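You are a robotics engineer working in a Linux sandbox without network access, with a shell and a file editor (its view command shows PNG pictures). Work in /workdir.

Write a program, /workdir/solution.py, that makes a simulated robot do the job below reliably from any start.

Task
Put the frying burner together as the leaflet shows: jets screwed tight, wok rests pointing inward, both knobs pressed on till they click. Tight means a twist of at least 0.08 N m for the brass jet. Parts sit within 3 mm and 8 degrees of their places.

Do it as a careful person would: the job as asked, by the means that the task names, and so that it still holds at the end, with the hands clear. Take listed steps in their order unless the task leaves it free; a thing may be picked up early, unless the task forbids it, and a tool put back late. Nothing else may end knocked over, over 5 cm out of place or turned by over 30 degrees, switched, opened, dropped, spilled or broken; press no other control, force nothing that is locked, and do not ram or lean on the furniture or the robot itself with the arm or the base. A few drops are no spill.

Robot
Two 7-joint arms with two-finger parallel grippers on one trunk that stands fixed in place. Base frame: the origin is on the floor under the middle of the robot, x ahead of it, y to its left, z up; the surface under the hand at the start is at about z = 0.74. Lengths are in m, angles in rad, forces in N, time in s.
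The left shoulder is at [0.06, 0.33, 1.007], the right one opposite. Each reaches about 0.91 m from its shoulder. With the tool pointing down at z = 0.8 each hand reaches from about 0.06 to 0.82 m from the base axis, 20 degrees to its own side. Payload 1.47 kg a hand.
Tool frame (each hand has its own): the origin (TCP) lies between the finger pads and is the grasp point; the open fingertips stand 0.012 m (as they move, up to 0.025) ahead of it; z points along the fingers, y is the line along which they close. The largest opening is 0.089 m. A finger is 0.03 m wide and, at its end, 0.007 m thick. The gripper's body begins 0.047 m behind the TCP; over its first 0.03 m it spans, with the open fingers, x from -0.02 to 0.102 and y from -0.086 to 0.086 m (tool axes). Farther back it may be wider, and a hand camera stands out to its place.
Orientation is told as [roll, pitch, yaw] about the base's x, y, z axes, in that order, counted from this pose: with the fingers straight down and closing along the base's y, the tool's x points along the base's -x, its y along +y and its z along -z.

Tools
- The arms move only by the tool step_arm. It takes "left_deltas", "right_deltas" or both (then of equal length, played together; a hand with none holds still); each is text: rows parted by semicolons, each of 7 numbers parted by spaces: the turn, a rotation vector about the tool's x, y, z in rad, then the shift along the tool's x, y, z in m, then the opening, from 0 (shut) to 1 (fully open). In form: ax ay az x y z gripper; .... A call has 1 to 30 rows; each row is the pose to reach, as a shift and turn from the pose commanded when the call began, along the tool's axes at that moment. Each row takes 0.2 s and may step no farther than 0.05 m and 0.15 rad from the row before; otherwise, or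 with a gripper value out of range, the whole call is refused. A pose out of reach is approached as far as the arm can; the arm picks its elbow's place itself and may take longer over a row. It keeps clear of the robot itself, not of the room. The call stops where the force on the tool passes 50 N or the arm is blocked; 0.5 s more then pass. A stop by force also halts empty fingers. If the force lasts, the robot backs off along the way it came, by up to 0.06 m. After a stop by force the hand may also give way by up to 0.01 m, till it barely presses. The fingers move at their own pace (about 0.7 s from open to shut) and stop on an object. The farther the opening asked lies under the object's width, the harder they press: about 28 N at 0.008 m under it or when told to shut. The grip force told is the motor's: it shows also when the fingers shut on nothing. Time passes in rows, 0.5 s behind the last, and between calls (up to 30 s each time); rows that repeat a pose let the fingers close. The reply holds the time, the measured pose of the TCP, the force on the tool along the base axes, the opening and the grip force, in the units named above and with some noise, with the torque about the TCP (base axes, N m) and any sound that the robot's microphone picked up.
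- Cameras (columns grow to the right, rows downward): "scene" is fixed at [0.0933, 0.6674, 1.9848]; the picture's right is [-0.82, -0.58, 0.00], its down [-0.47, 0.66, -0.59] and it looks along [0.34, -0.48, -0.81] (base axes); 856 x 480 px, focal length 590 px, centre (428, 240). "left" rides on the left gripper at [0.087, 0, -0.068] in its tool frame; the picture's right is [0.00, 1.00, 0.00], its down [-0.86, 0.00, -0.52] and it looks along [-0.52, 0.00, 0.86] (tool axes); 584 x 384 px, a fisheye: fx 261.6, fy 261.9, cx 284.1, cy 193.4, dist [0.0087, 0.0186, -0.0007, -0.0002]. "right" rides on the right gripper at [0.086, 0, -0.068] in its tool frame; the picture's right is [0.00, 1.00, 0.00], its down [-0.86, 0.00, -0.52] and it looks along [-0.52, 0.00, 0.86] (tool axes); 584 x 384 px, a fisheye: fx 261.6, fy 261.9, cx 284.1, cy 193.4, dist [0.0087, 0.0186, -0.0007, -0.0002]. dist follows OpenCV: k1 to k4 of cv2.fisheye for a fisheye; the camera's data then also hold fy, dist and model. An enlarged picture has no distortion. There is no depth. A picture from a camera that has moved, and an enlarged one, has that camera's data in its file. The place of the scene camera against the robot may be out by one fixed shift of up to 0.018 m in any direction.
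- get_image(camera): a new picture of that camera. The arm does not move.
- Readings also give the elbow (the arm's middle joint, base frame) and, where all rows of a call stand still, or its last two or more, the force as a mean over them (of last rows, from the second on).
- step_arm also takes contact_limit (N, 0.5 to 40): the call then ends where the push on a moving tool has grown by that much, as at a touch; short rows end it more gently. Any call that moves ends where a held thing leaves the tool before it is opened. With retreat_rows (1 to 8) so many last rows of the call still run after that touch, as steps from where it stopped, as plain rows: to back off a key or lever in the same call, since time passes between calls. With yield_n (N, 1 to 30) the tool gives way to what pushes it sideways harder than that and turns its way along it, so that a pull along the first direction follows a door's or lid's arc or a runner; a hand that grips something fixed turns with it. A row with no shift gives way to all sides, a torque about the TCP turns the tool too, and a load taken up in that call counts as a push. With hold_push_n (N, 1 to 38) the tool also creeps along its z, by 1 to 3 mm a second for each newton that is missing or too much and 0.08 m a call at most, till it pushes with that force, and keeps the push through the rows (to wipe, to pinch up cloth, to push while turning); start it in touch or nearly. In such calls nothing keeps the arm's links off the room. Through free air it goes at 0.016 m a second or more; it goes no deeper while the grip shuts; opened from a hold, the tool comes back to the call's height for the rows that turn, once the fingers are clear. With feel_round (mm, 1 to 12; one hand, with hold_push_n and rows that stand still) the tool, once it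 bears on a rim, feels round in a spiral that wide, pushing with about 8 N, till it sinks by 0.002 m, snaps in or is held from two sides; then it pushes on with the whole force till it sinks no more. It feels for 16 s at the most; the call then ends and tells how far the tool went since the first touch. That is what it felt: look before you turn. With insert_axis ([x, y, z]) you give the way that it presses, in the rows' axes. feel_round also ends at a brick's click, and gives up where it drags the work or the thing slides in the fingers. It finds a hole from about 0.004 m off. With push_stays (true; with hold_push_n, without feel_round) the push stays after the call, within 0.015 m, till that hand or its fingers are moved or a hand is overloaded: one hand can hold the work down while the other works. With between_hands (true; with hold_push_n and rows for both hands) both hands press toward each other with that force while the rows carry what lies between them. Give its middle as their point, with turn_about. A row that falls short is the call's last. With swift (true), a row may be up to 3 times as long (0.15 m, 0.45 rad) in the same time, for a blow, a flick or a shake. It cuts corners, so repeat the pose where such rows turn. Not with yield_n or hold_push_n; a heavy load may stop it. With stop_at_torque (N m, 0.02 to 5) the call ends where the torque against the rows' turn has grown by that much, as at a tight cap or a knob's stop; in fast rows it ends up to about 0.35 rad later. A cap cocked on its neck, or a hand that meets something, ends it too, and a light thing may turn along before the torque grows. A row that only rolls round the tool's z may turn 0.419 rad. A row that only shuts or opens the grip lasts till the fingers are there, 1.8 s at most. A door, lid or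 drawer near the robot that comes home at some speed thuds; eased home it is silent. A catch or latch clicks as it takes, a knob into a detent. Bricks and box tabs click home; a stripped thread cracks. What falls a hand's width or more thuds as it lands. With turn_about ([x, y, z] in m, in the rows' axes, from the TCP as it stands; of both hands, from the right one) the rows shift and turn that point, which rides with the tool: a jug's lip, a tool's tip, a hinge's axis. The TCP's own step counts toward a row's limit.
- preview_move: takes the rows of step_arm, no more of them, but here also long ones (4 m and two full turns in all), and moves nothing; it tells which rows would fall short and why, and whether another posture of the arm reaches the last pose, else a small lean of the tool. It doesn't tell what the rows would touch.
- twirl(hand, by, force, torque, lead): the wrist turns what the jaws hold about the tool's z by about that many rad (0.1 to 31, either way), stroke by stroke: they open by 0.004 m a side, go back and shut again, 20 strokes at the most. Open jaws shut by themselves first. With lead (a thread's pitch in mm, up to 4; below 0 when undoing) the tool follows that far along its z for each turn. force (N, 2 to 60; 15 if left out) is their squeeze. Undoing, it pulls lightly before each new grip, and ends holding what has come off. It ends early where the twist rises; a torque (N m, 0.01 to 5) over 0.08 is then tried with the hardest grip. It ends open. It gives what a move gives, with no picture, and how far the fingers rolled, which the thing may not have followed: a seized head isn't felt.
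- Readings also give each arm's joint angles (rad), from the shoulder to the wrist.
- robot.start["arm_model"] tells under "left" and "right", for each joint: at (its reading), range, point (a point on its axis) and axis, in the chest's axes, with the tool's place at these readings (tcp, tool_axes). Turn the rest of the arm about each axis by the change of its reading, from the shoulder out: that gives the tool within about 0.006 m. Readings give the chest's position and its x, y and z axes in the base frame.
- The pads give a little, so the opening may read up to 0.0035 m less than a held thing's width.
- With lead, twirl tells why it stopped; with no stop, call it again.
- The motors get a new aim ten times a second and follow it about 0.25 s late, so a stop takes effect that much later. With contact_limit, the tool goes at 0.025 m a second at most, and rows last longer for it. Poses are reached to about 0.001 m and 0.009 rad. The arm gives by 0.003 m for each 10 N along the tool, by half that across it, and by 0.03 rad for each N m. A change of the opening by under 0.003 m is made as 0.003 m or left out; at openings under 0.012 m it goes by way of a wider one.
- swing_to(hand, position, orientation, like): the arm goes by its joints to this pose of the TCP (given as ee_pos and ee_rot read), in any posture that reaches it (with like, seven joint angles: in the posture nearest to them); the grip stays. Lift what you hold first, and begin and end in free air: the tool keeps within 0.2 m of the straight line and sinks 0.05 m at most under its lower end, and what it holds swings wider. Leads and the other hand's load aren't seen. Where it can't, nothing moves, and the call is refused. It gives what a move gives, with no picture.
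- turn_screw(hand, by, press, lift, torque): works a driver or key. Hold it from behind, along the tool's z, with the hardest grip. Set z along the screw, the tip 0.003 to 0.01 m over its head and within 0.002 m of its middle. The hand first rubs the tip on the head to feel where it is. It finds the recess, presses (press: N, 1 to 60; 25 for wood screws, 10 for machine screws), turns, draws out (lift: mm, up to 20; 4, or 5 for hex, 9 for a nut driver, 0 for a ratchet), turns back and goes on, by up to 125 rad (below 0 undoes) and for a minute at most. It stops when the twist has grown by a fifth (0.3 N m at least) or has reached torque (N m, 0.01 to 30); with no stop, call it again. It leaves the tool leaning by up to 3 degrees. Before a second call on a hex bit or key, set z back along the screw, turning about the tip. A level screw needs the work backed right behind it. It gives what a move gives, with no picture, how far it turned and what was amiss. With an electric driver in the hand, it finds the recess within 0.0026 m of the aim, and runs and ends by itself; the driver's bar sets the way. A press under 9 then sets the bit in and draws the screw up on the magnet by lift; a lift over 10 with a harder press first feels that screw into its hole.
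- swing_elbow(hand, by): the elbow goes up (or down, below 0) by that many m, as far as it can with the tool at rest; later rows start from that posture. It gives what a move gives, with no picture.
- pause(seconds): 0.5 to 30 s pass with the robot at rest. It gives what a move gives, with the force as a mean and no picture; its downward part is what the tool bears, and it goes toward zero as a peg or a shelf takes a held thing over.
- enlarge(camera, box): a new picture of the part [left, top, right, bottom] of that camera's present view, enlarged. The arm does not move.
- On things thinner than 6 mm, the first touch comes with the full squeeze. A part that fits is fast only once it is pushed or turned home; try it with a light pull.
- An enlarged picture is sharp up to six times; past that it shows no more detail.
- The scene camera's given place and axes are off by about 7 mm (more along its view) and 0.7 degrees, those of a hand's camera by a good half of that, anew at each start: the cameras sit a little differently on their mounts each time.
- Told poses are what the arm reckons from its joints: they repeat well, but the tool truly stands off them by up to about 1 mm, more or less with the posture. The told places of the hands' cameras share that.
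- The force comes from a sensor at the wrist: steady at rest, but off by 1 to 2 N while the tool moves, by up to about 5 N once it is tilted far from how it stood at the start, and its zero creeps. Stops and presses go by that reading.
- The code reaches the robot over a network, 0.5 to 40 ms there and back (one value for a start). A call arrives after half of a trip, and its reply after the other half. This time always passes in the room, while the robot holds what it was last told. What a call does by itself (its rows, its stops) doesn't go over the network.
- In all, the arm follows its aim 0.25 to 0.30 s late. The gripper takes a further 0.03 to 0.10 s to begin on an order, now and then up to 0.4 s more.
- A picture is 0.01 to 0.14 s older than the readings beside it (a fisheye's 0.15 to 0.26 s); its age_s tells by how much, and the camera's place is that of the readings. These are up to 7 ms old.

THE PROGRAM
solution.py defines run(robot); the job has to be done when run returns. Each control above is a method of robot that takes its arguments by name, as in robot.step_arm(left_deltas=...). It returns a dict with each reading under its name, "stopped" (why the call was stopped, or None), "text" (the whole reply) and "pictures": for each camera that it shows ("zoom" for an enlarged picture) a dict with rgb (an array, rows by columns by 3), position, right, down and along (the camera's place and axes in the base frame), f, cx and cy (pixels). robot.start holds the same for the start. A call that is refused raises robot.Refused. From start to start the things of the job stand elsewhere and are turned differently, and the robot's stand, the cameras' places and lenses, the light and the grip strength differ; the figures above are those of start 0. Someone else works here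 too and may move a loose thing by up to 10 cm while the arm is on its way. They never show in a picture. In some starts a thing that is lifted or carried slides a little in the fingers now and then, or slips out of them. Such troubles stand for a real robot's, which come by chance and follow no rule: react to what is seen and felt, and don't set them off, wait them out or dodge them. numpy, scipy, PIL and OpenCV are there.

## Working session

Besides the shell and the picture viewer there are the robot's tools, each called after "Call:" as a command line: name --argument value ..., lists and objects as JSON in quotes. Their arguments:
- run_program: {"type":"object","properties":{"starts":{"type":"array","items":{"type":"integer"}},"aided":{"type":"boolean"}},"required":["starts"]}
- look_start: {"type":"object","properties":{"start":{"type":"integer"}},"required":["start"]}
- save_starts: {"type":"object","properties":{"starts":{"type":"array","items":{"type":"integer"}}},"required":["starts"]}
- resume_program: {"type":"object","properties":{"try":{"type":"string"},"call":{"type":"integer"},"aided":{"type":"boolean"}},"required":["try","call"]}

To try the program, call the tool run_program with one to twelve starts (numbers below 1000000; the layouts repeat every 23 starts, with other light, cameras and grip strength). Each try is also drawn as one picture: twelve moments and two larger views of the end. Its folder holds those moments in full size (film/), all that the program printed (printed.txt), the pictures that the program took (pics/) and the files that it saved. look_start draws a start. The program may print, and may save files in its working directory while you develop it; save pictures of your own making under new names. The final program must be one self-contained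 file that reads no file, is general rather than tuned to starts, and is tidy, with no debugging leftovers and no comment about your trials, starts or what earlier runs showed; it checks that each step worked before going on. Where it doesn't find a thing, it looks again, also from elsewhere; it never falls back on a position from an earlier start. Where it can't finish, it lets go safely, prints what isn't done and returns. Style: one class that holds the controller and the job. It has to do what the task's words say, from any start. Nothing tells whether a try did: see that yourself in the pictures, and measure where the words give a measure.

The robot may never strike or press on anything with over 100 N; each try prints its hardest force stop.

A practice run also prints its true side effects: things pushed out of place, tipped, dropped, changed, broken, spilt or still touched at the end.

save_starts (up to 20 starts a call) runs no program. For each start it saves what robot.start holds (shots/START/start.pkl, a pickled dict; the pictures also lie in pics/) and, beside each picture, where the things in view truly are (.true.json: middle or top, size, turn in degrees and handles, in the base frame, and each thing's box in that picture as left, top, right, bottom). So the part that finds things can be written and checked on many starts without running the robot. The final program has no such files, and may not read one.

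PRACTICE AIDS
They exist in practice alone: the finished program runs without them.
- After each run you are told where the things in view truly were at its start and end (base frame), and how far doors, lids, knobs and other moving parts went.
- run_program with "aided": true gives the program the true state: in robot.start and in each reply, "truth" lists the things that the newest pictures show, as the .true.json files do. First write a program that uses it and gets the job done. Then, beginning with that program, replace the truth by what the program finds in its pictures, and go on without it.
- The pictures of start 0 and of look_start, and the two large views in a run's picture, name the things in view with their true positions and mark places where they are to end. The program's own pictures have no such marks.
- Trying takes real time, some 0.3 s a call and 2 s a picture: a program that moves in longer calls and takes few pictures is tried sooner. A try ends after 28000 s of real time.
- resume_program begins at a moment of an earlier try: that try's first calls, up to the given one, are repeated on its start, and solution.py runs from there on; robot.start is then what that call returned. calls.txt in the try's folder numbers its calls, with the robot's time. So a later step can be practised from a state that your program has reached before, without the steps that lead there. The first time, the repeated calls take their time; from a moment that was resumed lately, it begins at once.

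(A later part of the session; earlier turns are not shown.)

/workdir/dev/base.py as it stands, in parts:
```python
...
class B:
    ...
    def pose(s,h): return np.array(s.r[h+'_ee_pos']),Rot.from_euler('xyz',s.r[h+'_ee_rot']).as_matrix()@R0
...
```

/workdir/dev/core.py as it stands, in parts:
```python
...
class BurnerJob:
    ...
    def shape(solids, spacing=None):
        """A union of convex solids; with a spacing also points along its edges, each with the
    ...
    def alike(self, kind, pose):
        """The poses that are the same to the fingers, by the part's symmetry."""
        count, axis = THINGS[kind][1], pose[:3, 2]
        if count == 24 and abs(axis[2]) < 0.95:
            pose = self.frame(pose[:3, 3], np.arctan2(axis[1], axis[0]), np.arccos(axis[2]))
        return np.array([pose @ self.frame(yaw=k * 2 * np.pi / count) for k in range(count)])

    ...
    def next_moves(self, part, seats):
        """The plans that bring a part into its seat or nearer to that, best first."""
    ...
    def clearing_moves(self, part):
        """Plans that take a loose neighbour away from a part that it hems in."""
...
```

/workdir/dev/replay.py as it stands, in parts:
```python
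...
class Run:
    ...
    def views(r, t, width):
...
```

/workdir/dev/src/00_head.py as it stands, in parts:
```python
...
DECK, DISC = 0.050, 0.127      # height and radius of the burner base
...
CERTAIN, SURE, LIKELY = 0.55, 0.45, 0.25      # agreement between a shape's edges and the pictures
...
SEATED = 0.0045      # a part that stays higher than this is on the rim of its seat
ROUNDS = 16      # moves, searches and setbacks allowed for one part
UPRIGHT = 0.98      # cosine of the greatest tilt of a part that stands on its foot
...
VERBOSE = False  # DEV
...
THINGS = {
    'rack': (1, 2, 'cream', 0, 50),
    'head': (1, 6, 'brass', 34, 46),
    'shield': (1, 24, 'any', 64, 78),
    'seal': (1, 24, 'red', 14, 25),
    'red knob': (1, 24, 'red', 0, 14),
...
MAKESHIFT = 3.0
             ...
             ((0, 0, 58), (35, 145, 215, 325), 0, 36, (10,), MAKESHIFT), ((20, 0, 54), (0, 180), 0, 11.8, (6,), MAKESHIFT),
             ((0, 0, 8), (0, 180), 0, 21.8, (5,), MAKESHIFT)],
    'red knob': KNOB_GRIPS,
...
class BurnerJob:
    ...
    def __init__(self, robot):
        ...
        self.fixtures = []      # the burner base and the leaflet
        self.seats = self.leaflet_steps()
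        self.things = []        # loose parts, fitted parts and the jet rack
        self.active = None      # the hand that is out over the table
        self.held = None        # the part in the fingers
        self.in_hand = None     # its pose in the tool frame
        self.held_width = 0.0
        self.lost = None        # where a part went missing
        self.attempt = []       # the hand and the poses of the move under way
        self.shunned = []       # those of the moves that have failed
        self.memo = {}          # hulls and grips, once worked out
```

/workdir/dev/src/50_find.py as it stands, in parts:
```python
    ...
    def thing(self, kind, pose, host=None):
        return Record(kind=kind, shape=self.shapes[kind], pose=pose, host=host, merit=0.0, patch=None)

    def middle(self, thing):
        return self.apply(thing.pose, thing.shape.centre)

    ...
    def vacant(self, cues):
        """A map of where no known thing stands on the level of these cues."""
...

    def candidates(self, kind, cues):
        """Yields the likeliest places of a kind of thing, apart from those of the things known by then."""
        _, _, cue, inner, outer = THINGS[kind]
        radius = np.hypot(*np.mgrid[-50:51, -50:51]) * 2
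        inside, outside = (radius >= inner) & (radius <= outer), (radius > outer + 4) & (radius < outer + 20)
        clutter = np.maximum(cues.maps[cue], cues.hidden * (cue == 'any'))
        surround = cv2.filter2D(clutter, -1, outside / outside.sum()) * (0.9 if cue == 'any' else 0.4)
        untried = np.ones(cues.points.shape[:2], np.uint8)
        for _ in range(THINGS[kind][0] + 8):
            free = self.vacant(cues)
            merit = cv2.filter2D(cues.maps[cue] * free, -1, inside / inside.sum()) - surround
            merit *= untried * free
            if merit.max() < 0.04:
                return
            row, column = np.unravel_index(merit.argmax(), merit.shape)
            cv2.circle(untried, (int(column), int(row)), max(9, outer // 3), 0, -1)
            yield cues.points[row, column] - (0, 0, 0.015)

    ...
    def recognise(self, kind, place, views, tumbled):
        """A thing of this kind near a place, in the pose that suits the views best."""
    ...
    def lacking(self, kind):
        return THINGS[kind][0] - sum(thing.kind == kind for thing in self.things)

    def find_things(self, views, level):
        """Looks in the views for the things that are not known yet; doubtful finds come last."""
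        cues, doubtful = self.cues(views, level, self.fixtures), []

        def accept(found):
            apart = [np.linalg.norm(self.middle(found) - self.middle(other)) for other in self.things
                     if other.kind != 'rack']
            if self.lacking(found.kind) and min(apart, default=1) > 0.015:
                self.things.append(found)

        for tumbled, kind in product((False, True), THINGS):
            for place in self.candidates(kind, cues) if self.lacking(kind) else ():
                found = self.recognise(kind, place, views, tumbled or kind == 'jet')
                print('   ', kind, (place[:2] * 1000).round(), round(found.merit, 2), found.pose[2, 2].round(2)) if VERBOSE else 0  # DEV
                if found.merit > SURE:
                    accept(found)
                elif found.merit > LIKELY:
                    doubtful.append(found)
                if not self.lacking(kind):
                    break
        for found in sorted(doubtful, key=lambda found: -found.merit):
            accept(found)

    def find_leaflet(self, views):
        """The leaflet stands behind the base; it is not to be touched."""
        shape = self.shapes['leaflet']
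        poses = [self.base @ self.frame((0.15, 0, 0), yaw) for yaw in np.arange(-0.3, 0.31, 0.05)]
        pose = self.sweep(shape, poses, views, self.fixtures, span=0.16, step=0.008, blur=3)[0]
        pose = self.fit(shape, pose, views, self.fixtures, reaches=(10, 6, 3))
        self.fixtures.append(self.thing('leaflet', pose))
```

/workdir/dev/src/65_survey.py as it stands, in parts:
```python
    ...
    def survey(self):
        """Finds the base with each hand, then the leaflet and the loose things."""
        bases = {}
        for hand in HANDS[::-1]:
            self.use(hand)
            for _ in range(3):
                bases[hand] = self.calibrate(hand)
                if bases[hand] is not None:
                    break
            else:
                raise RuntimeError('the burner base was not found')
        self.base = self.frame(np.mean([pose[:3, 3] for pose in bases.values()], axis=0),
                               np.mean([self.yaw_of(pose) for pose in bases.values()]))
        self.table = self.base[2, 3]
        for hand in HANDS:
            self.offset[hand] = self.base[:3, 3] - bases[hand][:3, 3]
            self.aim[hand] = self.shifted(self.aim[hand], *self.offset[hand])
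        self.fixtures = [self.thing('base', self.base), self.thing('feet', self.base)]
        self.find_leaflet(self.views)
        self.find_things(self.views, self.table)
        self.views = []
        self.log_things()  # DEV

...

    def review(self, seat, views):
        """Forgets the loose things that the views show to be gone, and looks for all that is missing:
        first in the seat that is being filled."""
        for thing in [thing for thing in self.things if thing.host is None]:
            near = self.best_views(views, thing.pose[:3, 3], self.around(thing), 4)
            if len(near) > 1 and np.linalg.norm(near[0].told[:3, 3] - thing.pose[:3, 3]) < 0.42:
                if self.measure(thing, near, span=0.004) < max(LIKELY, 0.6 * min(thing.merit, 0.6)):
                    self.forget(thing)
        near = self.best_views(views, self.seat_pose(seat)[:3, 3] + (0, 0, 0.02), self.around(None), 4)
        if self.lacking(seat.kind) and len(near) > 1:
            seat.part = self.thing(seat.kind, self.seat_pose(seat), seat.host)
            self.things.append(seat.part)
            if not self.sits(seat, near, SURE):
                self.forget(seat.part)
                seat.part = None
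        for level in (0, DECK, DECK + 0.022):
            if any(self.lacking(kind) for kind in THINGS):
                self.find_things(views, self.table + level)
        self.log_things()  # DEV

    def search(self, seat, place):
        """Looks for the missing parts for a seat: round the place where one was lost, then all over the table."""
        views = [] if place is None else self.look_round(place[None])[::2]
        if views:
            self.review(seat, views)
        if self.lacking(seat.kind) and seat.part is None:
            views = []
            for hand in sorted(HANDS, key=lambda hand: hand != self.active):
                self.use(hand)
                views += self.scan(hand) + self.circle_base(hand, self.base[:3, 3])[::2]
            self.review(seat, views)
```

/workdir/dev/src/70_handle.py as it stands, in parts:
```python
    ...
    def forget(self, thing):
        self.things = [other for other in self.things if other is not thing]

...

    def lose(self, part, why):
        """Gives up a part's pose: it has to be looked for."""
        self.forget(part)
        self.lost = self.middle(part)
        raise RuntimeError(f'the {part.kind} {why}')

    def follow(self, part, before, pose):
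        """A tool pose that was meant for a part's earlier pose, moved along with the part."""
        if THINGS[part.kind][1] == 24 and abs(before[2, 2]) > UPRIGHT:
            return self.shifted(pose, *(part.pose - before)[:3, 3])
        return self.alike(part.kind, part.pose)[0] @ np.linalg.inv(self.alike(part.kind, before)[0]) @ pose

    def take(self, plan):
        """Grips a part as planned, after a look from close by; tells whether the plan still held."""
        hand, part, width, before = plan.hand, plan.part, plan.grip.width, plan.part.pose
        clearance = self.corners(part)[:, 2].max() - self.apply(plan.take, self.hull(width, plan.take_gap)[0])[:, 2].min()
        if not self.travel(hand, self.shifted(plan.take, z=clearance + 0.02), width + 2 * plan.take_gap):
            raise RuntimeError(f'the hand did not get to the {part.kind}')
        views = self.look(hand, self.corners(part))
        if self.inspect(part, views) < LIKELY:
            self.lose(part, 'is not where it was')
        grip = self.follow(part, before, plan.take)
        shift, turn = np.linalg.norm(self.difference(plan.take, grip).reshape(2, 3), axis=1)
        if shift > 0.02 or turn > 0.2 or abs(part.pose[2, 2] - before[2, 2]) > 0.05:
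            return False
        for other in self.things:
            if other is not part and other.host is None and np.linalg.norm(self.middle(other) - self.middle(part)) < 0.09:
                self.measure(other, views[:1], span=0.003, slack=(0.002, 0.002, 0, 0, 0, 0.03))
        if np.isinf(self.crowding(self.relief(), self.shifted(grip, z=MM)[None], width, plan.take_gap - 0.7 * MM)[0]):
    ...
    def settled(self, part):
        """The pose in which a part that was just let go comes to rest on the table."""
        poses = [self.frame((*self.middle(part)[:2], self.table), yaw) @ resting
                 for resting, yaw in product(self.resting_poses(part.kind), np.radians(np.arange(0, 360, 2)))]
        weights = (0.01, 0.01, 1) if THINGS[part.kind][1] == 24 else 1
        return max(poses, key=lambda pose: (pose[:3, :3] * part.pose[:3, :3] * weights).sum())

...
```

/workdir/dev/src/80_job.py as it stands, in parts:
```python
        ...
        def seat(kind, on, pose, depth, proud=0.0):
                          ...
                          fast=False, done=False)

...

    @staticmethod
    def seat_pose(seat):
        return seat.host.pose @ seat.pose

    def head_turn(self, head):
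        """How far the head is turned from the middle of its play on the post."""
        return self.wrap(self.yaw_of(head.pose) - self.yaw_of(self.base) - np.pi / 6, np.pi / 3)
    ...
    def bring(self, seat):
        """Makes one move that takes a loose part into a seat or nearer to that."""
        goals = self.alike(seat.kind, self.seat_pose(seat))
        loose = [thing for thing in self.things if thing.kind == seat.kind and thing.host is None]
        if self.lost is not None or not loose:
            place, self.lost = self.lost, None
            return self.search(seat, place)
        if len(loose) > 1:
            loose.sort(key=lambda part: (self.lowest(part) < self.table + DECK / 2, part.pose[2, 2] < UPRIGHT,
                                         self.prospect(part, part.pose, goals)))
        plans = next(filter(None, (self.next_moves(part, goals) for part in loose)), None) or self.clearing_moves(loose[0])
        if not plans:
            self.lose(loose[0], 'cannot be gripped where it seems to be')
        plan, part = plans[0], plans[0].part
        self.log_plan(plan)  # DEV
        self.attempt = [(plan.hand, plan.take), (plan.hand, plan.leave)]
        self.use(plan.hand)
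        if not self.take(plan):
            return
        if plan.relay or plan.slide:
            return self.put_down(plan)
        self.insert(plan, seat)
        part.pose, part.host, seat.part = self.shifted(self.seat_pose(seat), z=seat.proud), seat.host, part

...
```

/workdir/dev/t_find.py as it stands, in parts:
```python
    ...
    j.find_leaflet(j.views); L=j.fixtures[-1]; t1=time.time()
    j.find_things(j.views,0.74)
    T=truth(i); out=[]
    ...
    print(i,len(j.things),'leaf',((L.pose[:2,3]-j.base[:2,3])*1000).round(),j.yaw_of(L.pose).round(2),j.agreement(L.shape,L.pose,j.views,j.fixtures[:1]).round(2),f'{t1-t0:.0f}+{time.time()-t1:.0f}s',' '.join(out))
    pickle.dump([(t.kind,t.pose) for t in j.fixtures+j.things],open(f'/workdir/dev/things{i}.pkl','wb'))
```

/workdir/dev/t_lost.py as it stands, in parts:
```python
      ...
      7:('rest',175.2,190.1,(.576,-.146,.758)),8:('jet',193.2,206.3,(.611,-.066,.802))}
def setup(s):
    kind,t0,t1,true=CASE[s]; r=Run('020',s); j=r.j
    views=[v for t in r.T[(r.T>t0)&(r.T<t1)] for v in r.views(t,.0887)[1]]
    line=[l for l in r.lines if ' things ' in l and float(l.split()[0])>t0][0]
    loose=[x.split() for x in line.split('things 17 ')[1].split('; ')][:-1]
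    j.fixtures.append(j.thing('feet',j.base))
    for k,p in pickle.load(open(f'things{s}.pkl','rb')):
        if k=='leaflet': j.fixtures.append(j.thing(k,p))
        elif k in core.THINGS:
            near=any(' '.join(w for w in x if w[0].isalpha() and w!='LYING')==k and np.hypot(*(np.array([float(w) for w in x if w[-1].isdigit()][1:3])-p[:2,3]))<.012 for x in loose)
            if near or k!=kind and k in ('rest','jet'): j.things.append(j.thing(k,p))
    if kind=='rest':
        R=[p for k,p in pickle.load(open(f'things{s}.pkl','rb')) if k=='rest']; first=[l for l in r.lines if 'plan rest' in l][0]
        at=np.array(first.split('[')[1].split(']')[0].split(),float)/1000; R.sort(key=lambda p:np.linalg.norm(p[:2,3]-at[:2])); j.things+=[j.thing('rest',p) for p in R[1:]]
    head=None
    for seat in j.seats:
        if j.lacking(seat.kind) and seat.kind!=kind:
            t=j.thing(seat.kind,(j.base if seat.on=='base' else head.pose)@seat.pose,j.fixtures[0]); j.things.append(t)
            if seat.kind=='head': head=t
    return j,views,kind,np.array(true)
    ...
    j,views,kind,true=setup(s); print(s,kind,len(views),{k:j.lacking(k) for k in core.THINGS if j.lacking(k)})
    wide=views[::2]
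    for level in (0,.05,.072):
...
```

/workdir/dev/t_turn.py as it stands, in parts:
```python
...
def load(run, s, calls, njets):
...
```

View /tmp/box.png

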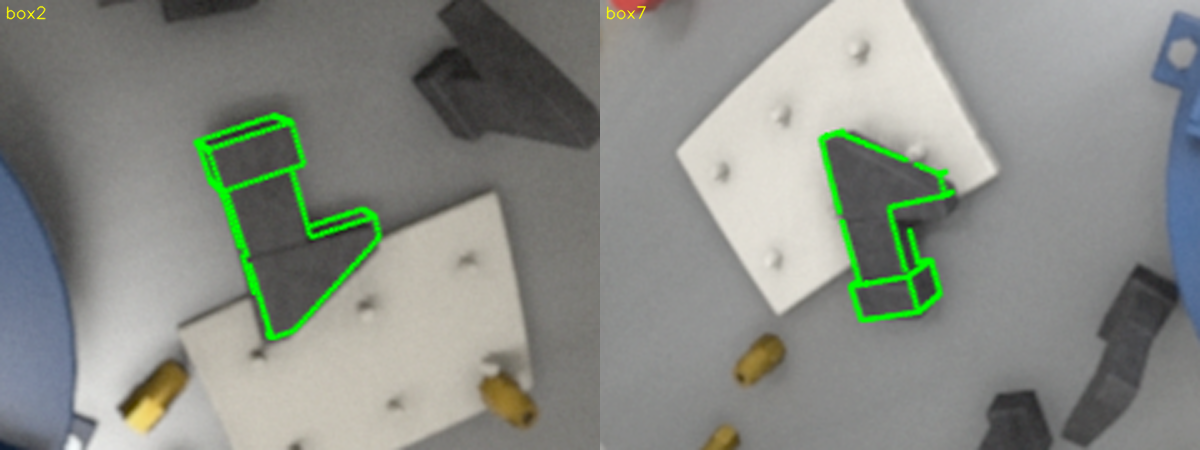

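```bash
cd /workdir/dev; python3 - <<'E'
import re
def sub(f,a,b,n=1):
    s=open('src/'+f).read(); assert s.count(a)>=1,(f,a); open('src/'+f,'w').write(s.replace(a,b) if n==0 else s.replace(a,b,n))
sub('00_head.py',"((0, 0, 8), (0, 180), 0, 21.8, (5,), MAKESHIFT)],","((0, 0, 8), (0, 180), 0, 21.8, (5,), MAKESHIFT), ((0, 0, 10), (90, 270), 0, 31.6, (5,), MAKESHIFT)],")
sub('00_head.py',"ROUNDS = 16      #","NEARBY = 0.22      # how far from where it went missing a part is looked for at first\nROUNDS = 20      #")
sub('00_head.py',"        self.attempt = []  ","        self.missed = []        # finds that a closer look did not bear out\n        self.attempt = []  ")
sub('50_find.py','''    def candidates(self, kind, cues):
        """Yields the likeliest places of a kind of thing, apart from those of the things known by then."""''','''    def candidates(self, kind, cues, near):
        """Yields the likeliest places of a kind of thing, apart from those of the things known by then."""''')
sub('50_find.py','''        surround = cv2.filter2D(clutter, -1, outside / outside.sum()) * (0.9 if cue == 'any' else 0.4)
        untried = np.ones(cues.points.shape[:2], np.uint8)
        for _ in range(THINGS[kind][0] + 8):
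            free = self.vacant(cues)
            merit = cv2.filter2D(cues.maps[cue] * free, -1, inside / inside.sum()) - surround
            merit *= untried * free
''','''        untried = np.uint8(self.remoteness(cues.points, near) < 1)
        for k in range(THINGS[kind][0] + 16):
            free = self.vacant(cues)
            surround = cv2.filter2D(clutter, -1, outside / outside.sum()) * (0.9 if cue == 'any' else 0.4)
            merit = cv2.filter2D(cues.maps[cue] * free, -1, inside / inside.sum()) - surround / (1 + 2 * (k % 3 == 2))
            merit *= untried * free
''')
sub('50_find.py','''    def candidates(self''','''    @staticmethod
    def remoteness(points, near):
        """How far points are from where a part went missing, if one did; 1 is the edge of the search."""
        return np.linalg.norm((points - (points if near is None else near))[..., :2], axis=-1) / NEARBY

    def candidates(self''')
s=open('src/50_find.py').read()
a=s.index('    def find_things'); b=s.index('    def find_leaflet')
s=s[:a]+'''    def find_things(self, views, levels=(0,), near=None):
        """Looks in the views for the things that are not known yet, on some levels over the table,
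        near a place or everywhere.  Doubtful finds come last."""
        layers, doubtful = [self.cues(views, self.table + level, self.fixtures) for level in levels], []

        def matches(found, others):
            return sum(np.linalg.norm(self.middle(found) - self.middle(other)) < 0.015 for other in others)

        def accept(found):
            if self.lacking(found.kind) and not matches(found, [thing for thing in self.things if thing.kind != 'rack']):
                self.things.append(found)

        for cues, tumbled, kind in product(layers, (False, True), THINGS):
            for place in self.candidates(kind, cues, near) if self.lacking(kind) else ():
                found = self.recognise(kind, place, views, tumbled or kind == 'jet')
                found.merit -= 0.15 * matches(found, [thing for thing in self.missed if thing.kind == kind])
                found.merit -= 0.1 * self.remoteness(place, near)
                print('   ', kind, (place[:2] * 1000).round(), round(found.merit, 2), found.pose[2, 2].round(2)) if VERBOSE else 0  # DEV
                if found.merit > SURE:
                    accept(found)
                elif found.merit > LIKELY:
                    doubtful.append(found)
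                if not self.lacking(kind):
                    break
        for found in sorted(doubtful, key=lambda found: -found.merit):
            accept(found)

'''+s[b:]
open('src/50_find.py','w').write(s)
sub('65_survey.py',"self.find_things(self.views, self.table)","self.find_things(self.views)")
sub('65_survey.py','''    def review(self, seat, views):''','''    def review(self, seat, views, place=None):''')
sub('65_survey.py','''        for level in (0, DECK, DECK + 0.022):
            if any(self.lacking(kind) for kind in THINGS):
                self.find_things(views, self.table + level)
''','''        self.find_things(views, (0, DECK, DECK + 0.022), place)
''')
sub('65_survey.py','''        if views:
            self.review(seat, views)''','''        if views:
            self.review(seat, views, place)''')
sub('70_handle.py','''    def follow(self''','''    def miss(self, part, why):
        """Gives up a part that may never have been there; a doubtful one is looked for everywhere."""
        self.missed.append(part)
        self.lose(part, why, part.merit > SURE)

    def follow(self''')
sub('70_handle.py','''    def lose(self, part, why):
        """Gives up a part's pose: it has to be looked for."""
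        self.forget(part)
        self.lost = self.middle(part)
''','''    def lose(self, part, why, nearby=True):
        """Gives up a part's pose: it has to be looked for."""
        self.forget(part)
        self.lost = self.middle(part) if nearby else None
''')
sub('70_handle.py',"self.lose(part, 'is not where it was')","self.miss(part, 'is not where it was')")
sub('80_job.py',"self.lose(loose[0], 'cannot be gripped where it seems to be')","self.miss(loose[0], 'cannot be gripped where it seems to be')")
E
./build.sh; sed -i 's/j.find_things(j.views,0.74)/j.find_things(j.views)/; s/^    pickle.dump/    0 and pickle.dump/' t_find.py
python3 - <<'E'
s=open('t_lost.py').read()
s=s[:s.index("    wide=views[::2]")]+'''    wide=views[::2]; core.VERBOSE=0; t0=time.time(); n=len(j.things)
    j.find_things(wide,(0,.05,.072),NEAR[s])
    print(round(time.time()-t0),'s',[(f.kind,round(f.merit,2),round(np.linalg.norm(j.middle(f)-true)*1000),f.pose[2,2].round(2)) for f in j.things[n:]])
    f=j.things[-1]; seat=[x for x in j.seats if x.kind==kind][0]; seat.host=[t for t in j.fixtures+j.things if t.kind==seat.on][0]
    S=j.alike(kind,j.seat_pose(seat))
    for n in range(4):
        P=j.next_moves(f,S) or j.clearing_moves(f)
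        if not P: print('NONE'); break
        p=P[0]; print('  ',p.part.kind,p.hand,p.relay,p.grip.makeshift,p.grip.width,round(p.cost,1),p.leave[:3,3].round(2))
        if not(p.relay or p.slide): break
        p.part.pose=p.leave@np.linalg.inv(p.grip.pose); p.part.pose=j.settled(p.part)
'''
s=s.replace("def setup","NEAR={k:np.array(v) for k,v in {1:(.645,-.115,.8),2:(.684,-.07,.8),5:(.645,-.2,.8),7:(.623,-.015,.8),8:(.635,-.04,.8)}.items()}\ndef setup")
s=s.replace("if near or k!=kind and k in ('rest','jet'):","if near or k!=kind and k in ('rest','jet'):").replace("    if kind=='rest':","""    if kind=='jet':
        j.things=[t for t in j.things if t.kind!='jet']
        R=[p for k,p in pickle.load(open(f'things{s}.pkl','rb')) if k=='jet']; first=[l for l in r.lines if 'plan jet' in l][0]
        at=np.array(first.split('[')[1].split(']')[0].split(),float)/1000; R.sort(key=lambda p:np.linalg.norm(p[:2,3]-at[:2])); j.things+=[j.thing('jet',p) for p in R[1:]]
    if kind=='rest':""")
open('t_lost.py','w').write(s)
E
nproc; for s in 1 2 5 7 8; do python3 t_lost.py $s > /tmp/l$s.txt 2>&1 & done; wait; cat /tmp/l[12578].txt; grep -h "plan spreader" ../runs/020_start5/log.txt | head -1
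```

```text
1814 solution.py
2
1 black knob 8 {'black knob': 1}
58 s [('black knob', np.float64(0.49), 3, np.float64(0.24))]
   black knob right True False 0.034 2.7 [0.49 0.11 0.78]
   black knob left False False 0.034 0.2 [ 0.52 -0.05  0.82]
2 rest 6 {'rest': 1}
53 s [('rest', np.float64(0.46), 9, np.float64(-0.08))]
   rest left True False 0.053700000000000005 8.4 [ 0.43 -0.18  0.8 ]
   rest left False False 0.053700000000000005 2.0 [0.77 0.1  0.86]
5 spreader 8 {'spreader': 1}
42 s [('spreader', np.float64(0.53), 4, np.float64(-1.0))]
   rest right True False 0.011800000000000001 0.5 [ 0.36 -0.1   0.81]
   spreader right True True 0.026000000000000002 5.8 [0.43 0.04 0.78]
   spreader left True False 0.05 2.1 [0.43 0.02 0.78]
   spreader right False False 0.05 0.2 [ 0.67 -0.12  0.87]
7 rest 8 {'rest': 1}
294 s [('rest', np.float64(0.44), 333, np.float64(-0.85))]
   rest left True True 0.0218 5.2 [0.36 0.15 0.82]
   rest left True True 0.011800000000000001 11.1 [ 0.36 -0.11  0.79]
   rest left True False 0.011800000000000001 4.0 [ 0.36 -0.12  0.81]
   rest left False False 0.011800000000000001 0.8 [0.73 0.15 0.86]
8 jet 8 {'jet': 1}
156 s [('jet', np.float64(0.38), 3, np.float64(-0.13))]
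NONE
 213.9 plan spreader right   0.3999 tilts 5 29 w 0.05 gaps 0.005 0.005 [353.2 15.0 779.5] [637.1 -209.6 875.8]
```

```bash
cd /workdir/dev; (python3 t_find.py 0 1 2 3 4 5 > /tmp/f1.txt 2>&1 & python3 t_find.py 6 7 8 9 10 11 > /tmp/f2.txt 2>&1; wait); cat /tmp/f1.txt /tmp/f2.txt | cut -c1-330
```

```text
0 17 leaf [147.   4.] -0.07 [0.74] 2+19s rack:0.63 hea:0.59/1 shi:0.71/1 sea:0.87/1 red:0.79/1 res:0.63/1 res:0.64/1 res:0.59/1 res:0.58/1 bla:0.77/1 jet:0.62/1 jet:0.59/1 jet:0.59/1 jet:0.53/1 jet:0.56/1 jet:0.53/1L spr:0.64/1
1 17 leaf [149. -51.] 0.09 [0.69] 2+22s rack:0.53 hea:0.57/1 shi:0.63/2 sea:0.82/1 red:0.77/1 res:0.66/1 res:0.65/1 res:0.65/2 res:0.60/1 bla:0.76/0 jet:0.60/1 jet:0.63/1 jet:0.59/1 jet:0.54/1 jet:0.57/1 jet:0.47/1L spr:0.58/2
2 17 leaf [139.  77.] -0.14 [0.65] 2+23s rack:0.52 hea:0.53/1 shi:0.77/1 sea:0.88/0 red:0.79/0 res:0.63/1 res:0.61/0 res:0.67/1 res:0.67/1 bla:0.79/1 jet:0.51/1 jet:0.64/1 jet:0.51/1 jet:0.54/1 jet:0.57/0L jet:0.58/1 spr:0.69/0
3 17 leaf [135.  37.] 0.04 [0.7] 2+16s rack:0.59 hea:0.53/1 shi:0.63/1 sea:0.87/2 red:0.79/1 res:0.65/1 res:0.58/1 res:0.64/1 res:0.62/1 bla:0.76/1 jet:0.62/1 jet:0.56/2 jet:0.57/1 jet:0.62/2 jet:0.53/2 jet:0.58/1 spr:0.56/1
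4 17 leaf [145. -87.] -0.01 [0.76] 2+22s rack:0.59 hea:0.57/2 shi:0.77/1 sea:0.89/2 red:0.77/2 res:0.63/2 res:0.66/2 res:0.67/0 res:0.59/2 bla:0.79/2 jet:0.66/1 jet:0.69/2 jet:0.60/2 jet:0.50/2 jet:0.52/1 jet:0.50/1 spr:0.65/2
5 17 leaf [146. -10.] 0.0 [0.73] 3+15s rack:0.65 hea:0.60/1 shi:0.75/1 sea:0.85/1 red:0.75/1 res:0.66/1 res:0.57/1 res:0.69/1 res:0.66/2 bla:0.77/1 jet:0.62/1 jet:0.58/1 jet:0.52/1 jet:0.55/1 jet:0.55/1 jet:0.52/2L spr:0.64/0
6 17 leaf [158. -16.] -0.05 [0.74] 2+18s rack:0.58 hea:0.65/0 shi:0.79/1 sea:0.90/1 red:0.80/0 res:0.65/1 res:0.57/1 res:0.61/1 res:0.62/1 bla:0.78/1 jet:0.58/1 jet:0.65/1 jet:0.62/1 jet:0.69/1 jet:0.60/1 jet:0.64/1 spr:0.59/1
7 17 leaf [156. -30.] -0.05 [0.73] 2+18s rack:0.58 hea:0.55/1 shi:0.70/2 sea:0.86/1 red:0.81/1 res:0.68/1 res:0.58/0 res:0.61/1 res:0.59/0 bla:0.73/1 jet:0.64/1 jet:0.60/1 jet:0.58/1 jet:0.59/1 jet:0.53/2 jet:0.64/1 spr:0.52/2
8 17 leaf [134.  82.] -0.07 [0.73] 2+20s rack:0.63 hea:0.63/1 shi:0.71/1 sea:0.86/2 red:0.82/1 res:0.60/1 res:0.66/3 res:0.68/1 res:0.56/0 bla:0.78/1 jet:0.63/1 jet:0.59/1 jet:0.57/2 jet:0.51/2 jet:0.60/1 jet:0.49/2 spr:0.68/1
9 17 leaf [127. 126.] 0.08 [0.67] 1+17s rack:0.52 hea:0.50/1 shi:0.68/1 sea:0.87/1 red:0.79/1 res:0.63/1 res:0.61/1 res:0.54/1 res:0.58/1 bla:0.74/1 jet:0.56/1 jet:0.59/2 jet:0.54/1 jet:0.54/1 jet:0.56/2 jet:0.55/1 spr:0.52/1
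10 17 leaf [136.  -8.] 0.05 [0.7] 2+20s rack:0.60 hea:0.59/1 shi:0.77/1 sea:0.90/1 red:0.78/1 res:0.60/1 res:0.66/1 res:0.63/1 res:0.63/1 bla:0.78/1 jet:0.64/1 jet:0.54/1 jet:0.63/1 jet:0.55/1 jet:0.60/1 jet:0.63/1 spr:0.64/1
11 17 leaf [157. -13.] 0.05 [0.73] 2+13s rack:0.57 hea:0.55/1 shi:0.69/1 sea:0.87/1 red:0.80/1 res:0.70/2 res:0.66/1 res:0.65/0 res:0.57/1 bla:0.79/1 jet:0.64/1 jet:0.66/1 jet:0.58/1 jet:0.64/1 jet:0.59/1 jet:0.60/1 spr:0.59/1
```

```bash
cd /workdir/dev; for f in src/[0-8]*.py; do awk -v f=$(basename $f) 'length>120 && !/# DEV$/ {print f":"NR": "length": "$0}' $f; done | cut -c1-190; python3 -c "import pyflakes" ; python3 -c "import pycodestyle"
```

```text
00_head.py:68: 124:     'head': [((0, 0, 28), range(0, 60, 15), 0, 32, (9, 5), 0), ((40, 0, 21.5), range(0, 360, 30), 0, 8, (4.5,), MAKESHIFT)],
00_head.py:74: 123:              ((0, 0, 58), (35, 145, 215, 325), 0, 36, (10,), MAKESHIFT), ((20, 0, 54), (0, 180), 0, 11.8, (6,), MAKESHIFT),
20_move.py:37: 125:         near = arm.heading + SIDE[hand] * np.pi + (SIDE[hand] * self.now[hand + '_joint angles'][6] if present else arm.turn)
20_move.py:127: 122:             self.move(hand, self.shifted(self.aim[hand], *inward, self.table + LOFTY - self.aim[hand][2, 3]), stride=0.02)
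20_move.py:148: 126:         points = np.vstack([np.vstack(self.hull(opening, 0.002)[2:])[::2] for opening in (self.opening[hand], width or 0.01)])
40_fit.py:64: 123:             view.cache['smooth'] = cv2.GaussianBlur(np.float32(view.rgb), (0, 0), 0.8 if view.fisheye is not None else 1.1)
40_fit.py:145: 121:                                     *self.find_edges(view, self.apply(pose, points), tangents @ pose[:3, :3].T, pixels)))
50_find.py:31: 124:                 poses[key] = self.frame((0, 0, heights[k]), 0, np.arcsin(x), np.arctan2(-y, -z)) @ self.frame(-shape.centre)
50_find.py:139: 121:             if self.lacking(found.kind) and not matches(found, [thing for thing in self.things if thing.kind != 'rack']):
60_plan.py:59: 121:                                 self.skin((-9 - more, 9 + more), (pad + 8, pad + 13.7 + more), (tip - 46, tip - 12), 4)])
60_plan.py:92: 124:         """The cost of each pose to an arm; infinite where it is out of reach, or the wrist is too low or too far across."""
60_plan.py:119: 129:                     pose = self.grip_pose(np.array(middle) * MM, width * MM, depth * MM, lean, yaw, np.radians(roll), aside * MM)
60_plan.py:151: 123:                         plans.append(Record(hand=hand, part=part, grip=grip, take=ends[0].poses[i], leave=ends[1].poses[k],
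60_plan.py:152: 122:                                             take_gap=ends[0].gaps[i], leave_gap=ends[1].gaps[k], relay=False, slide=False,
60_plan.py:245: 122:         neighbours = [other for other in self.things if other is not part and other.host is None and other.kind != 'rack']
60_plan.py:248: 126:                 plans = self.plans(other, self.laid_down(other.kind, spot, self.on_level(other.shape, other.pose))[:24], True)
65_survey.py:38: 121:             pose = self.sweep(base, [pose @ self.frame(yaw=yaw) for yaw in np.arange(-0.4, 0.41, 0.02)], wide, span=0)[0]
65_survey.py:71: 123:         for x, y, yaw in ((0.40, 0.25, 0.5), (0.55, 0.22, 1.57), (0.50, 0.33, 3.14), (0.64, 0.40, 4.7), (0.64, 0.36, 5.8)):
65_survey.py:103: 129:         costs = self.crowding(relief, poses, 0.08, 0.004) + self.strain(hand, relief, poses) + 8 * np.linalg.norm(shifts, axis=1)
70_handle.py:60: 122:         clearance = self.corners(part)[:, 2].max() - self.apply(plan.take, self.hull(width, plan.take_gap)[0])[:, 2].min()
70_handle.py:71: 122:             if other is not part and other.host is None and np.linalg.norm(self.middle(other) - self.middle(part)) < 0.09:
70_handle.py:98: 122:         scores = np.array([self.agreement(part.shape, pose, views[:1], self.around(part), slides, 1) for pose in swivels])
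70_handle.py:100: 123:         guesses = [(part.pose, 0.0002, 0), *((self.shifted(part.pose, z=-drop * MM), 0.0015, 0.035) for drop in (3, 6, 9)),
70_handle.py:158: 122:             views = self.look(hand, np.vstack([self.corners(part), self.apply(self.seat_pose(seat), part.shape.corners)]))
70_handle.py:185: 131:             tools = np.array([self.frame(spot, yaw) @ as_held for yaw in np.arange(24) * np.pi / 12]) @ np.linalg.inv(self.in_hand)
70_handle.py:186: 130:             costs = self.crowding(relief, self.shifted(tools, z=0.005), self.held_width, 0.005) + self.strain(hand, relief, tools)
75_fasten.py:117: 137:             start = self.poise(self.relief(), np.vstack([gaps @ self.grip_pose((0.046, 0, 0.035), 0, 0, yaw=yaw) for yaw in (0, np.pi)]))
75_fasten.py:124: 121:                 pushed, free = self.swept(axis, self.shifted(start, *-axis), [turn + np.sign(turn) * BETWEEN_JETS, turn])
75_fasten.py:134: 130:         goal = self.poise(self.relief(knob), np.array([self.grip_pose(top, 0, 0, yaw=yaw) for yaw in np.arange(24) * np.pi / 12]))
80_job.py:12: 127:         seats = [seat('seal', 'base', deck, 0.0215), seat('head', 'base', deck @ self.frame((0, 0, 0.008), np.pi / 6), 0.0135)]
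80_job.py:13: 121:         seats += [seat('jet', 'head', self.frame(yaw=k * np.pi / 3) @ self.frame((STUD_CIRCLE, 0, 0.014)), 0.012, 0.0033)
80_job.py:16: 122:         seats += [seat('rest', 'base', self.frame(yaw=k * np.pi / 4) @ self.frame((SOCKET_CIRCLE, 0, DECK), np.pi), 0.012)
80_job.py:35: 122:             scores += self.agreement(self.shapes[mark], pose, wide, self.around(None), (turns @ pose - pose)[:, :3, 3], 1)
80_job.py:45: 129:         return self.measure(seat.host, views, slack=(0.001, 0.001, 0, 0, 0, 0.002), axes=self.frame(self.seat_pose(seat)[:3, 3]))
80_job.py:52: 129:         part.merit = self.measure(part, views, 0.002 * (part.kind == 'jet'), (0.0007, 0.0007, 0.004, 0.03, 0.03, 0.1), part.pose)
80_job.py:55: 126:         if part.merit < least or np.hypot(*error[:2]) > 0.0025 or error[2] > proud + SEATED or part.pose[2, 2] < np.cos(0.09):
80_job.py:65: 133:         if not (self.sits(seat, self.look(self.active, self.corners(part))) or self.sits(seat, self.look_round(self.corners(part)))):
80_job.py:81: 123:         plans = next(filter(None, (self.next_moves(part, goals) for part in loose)), None) or self.clearing_moves(loose[0])Traceback (most recent call last):
  File "<string>", line 1, in <module>
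    import pyflakes
ModuleNotFoundError: No module named 'pyflakes'
Traceback (most recent call last):
  File "<string>", line 1, in <module>
    import pycodestyle
ModuleNotFoundError: No module named 'pycodestyle'
```

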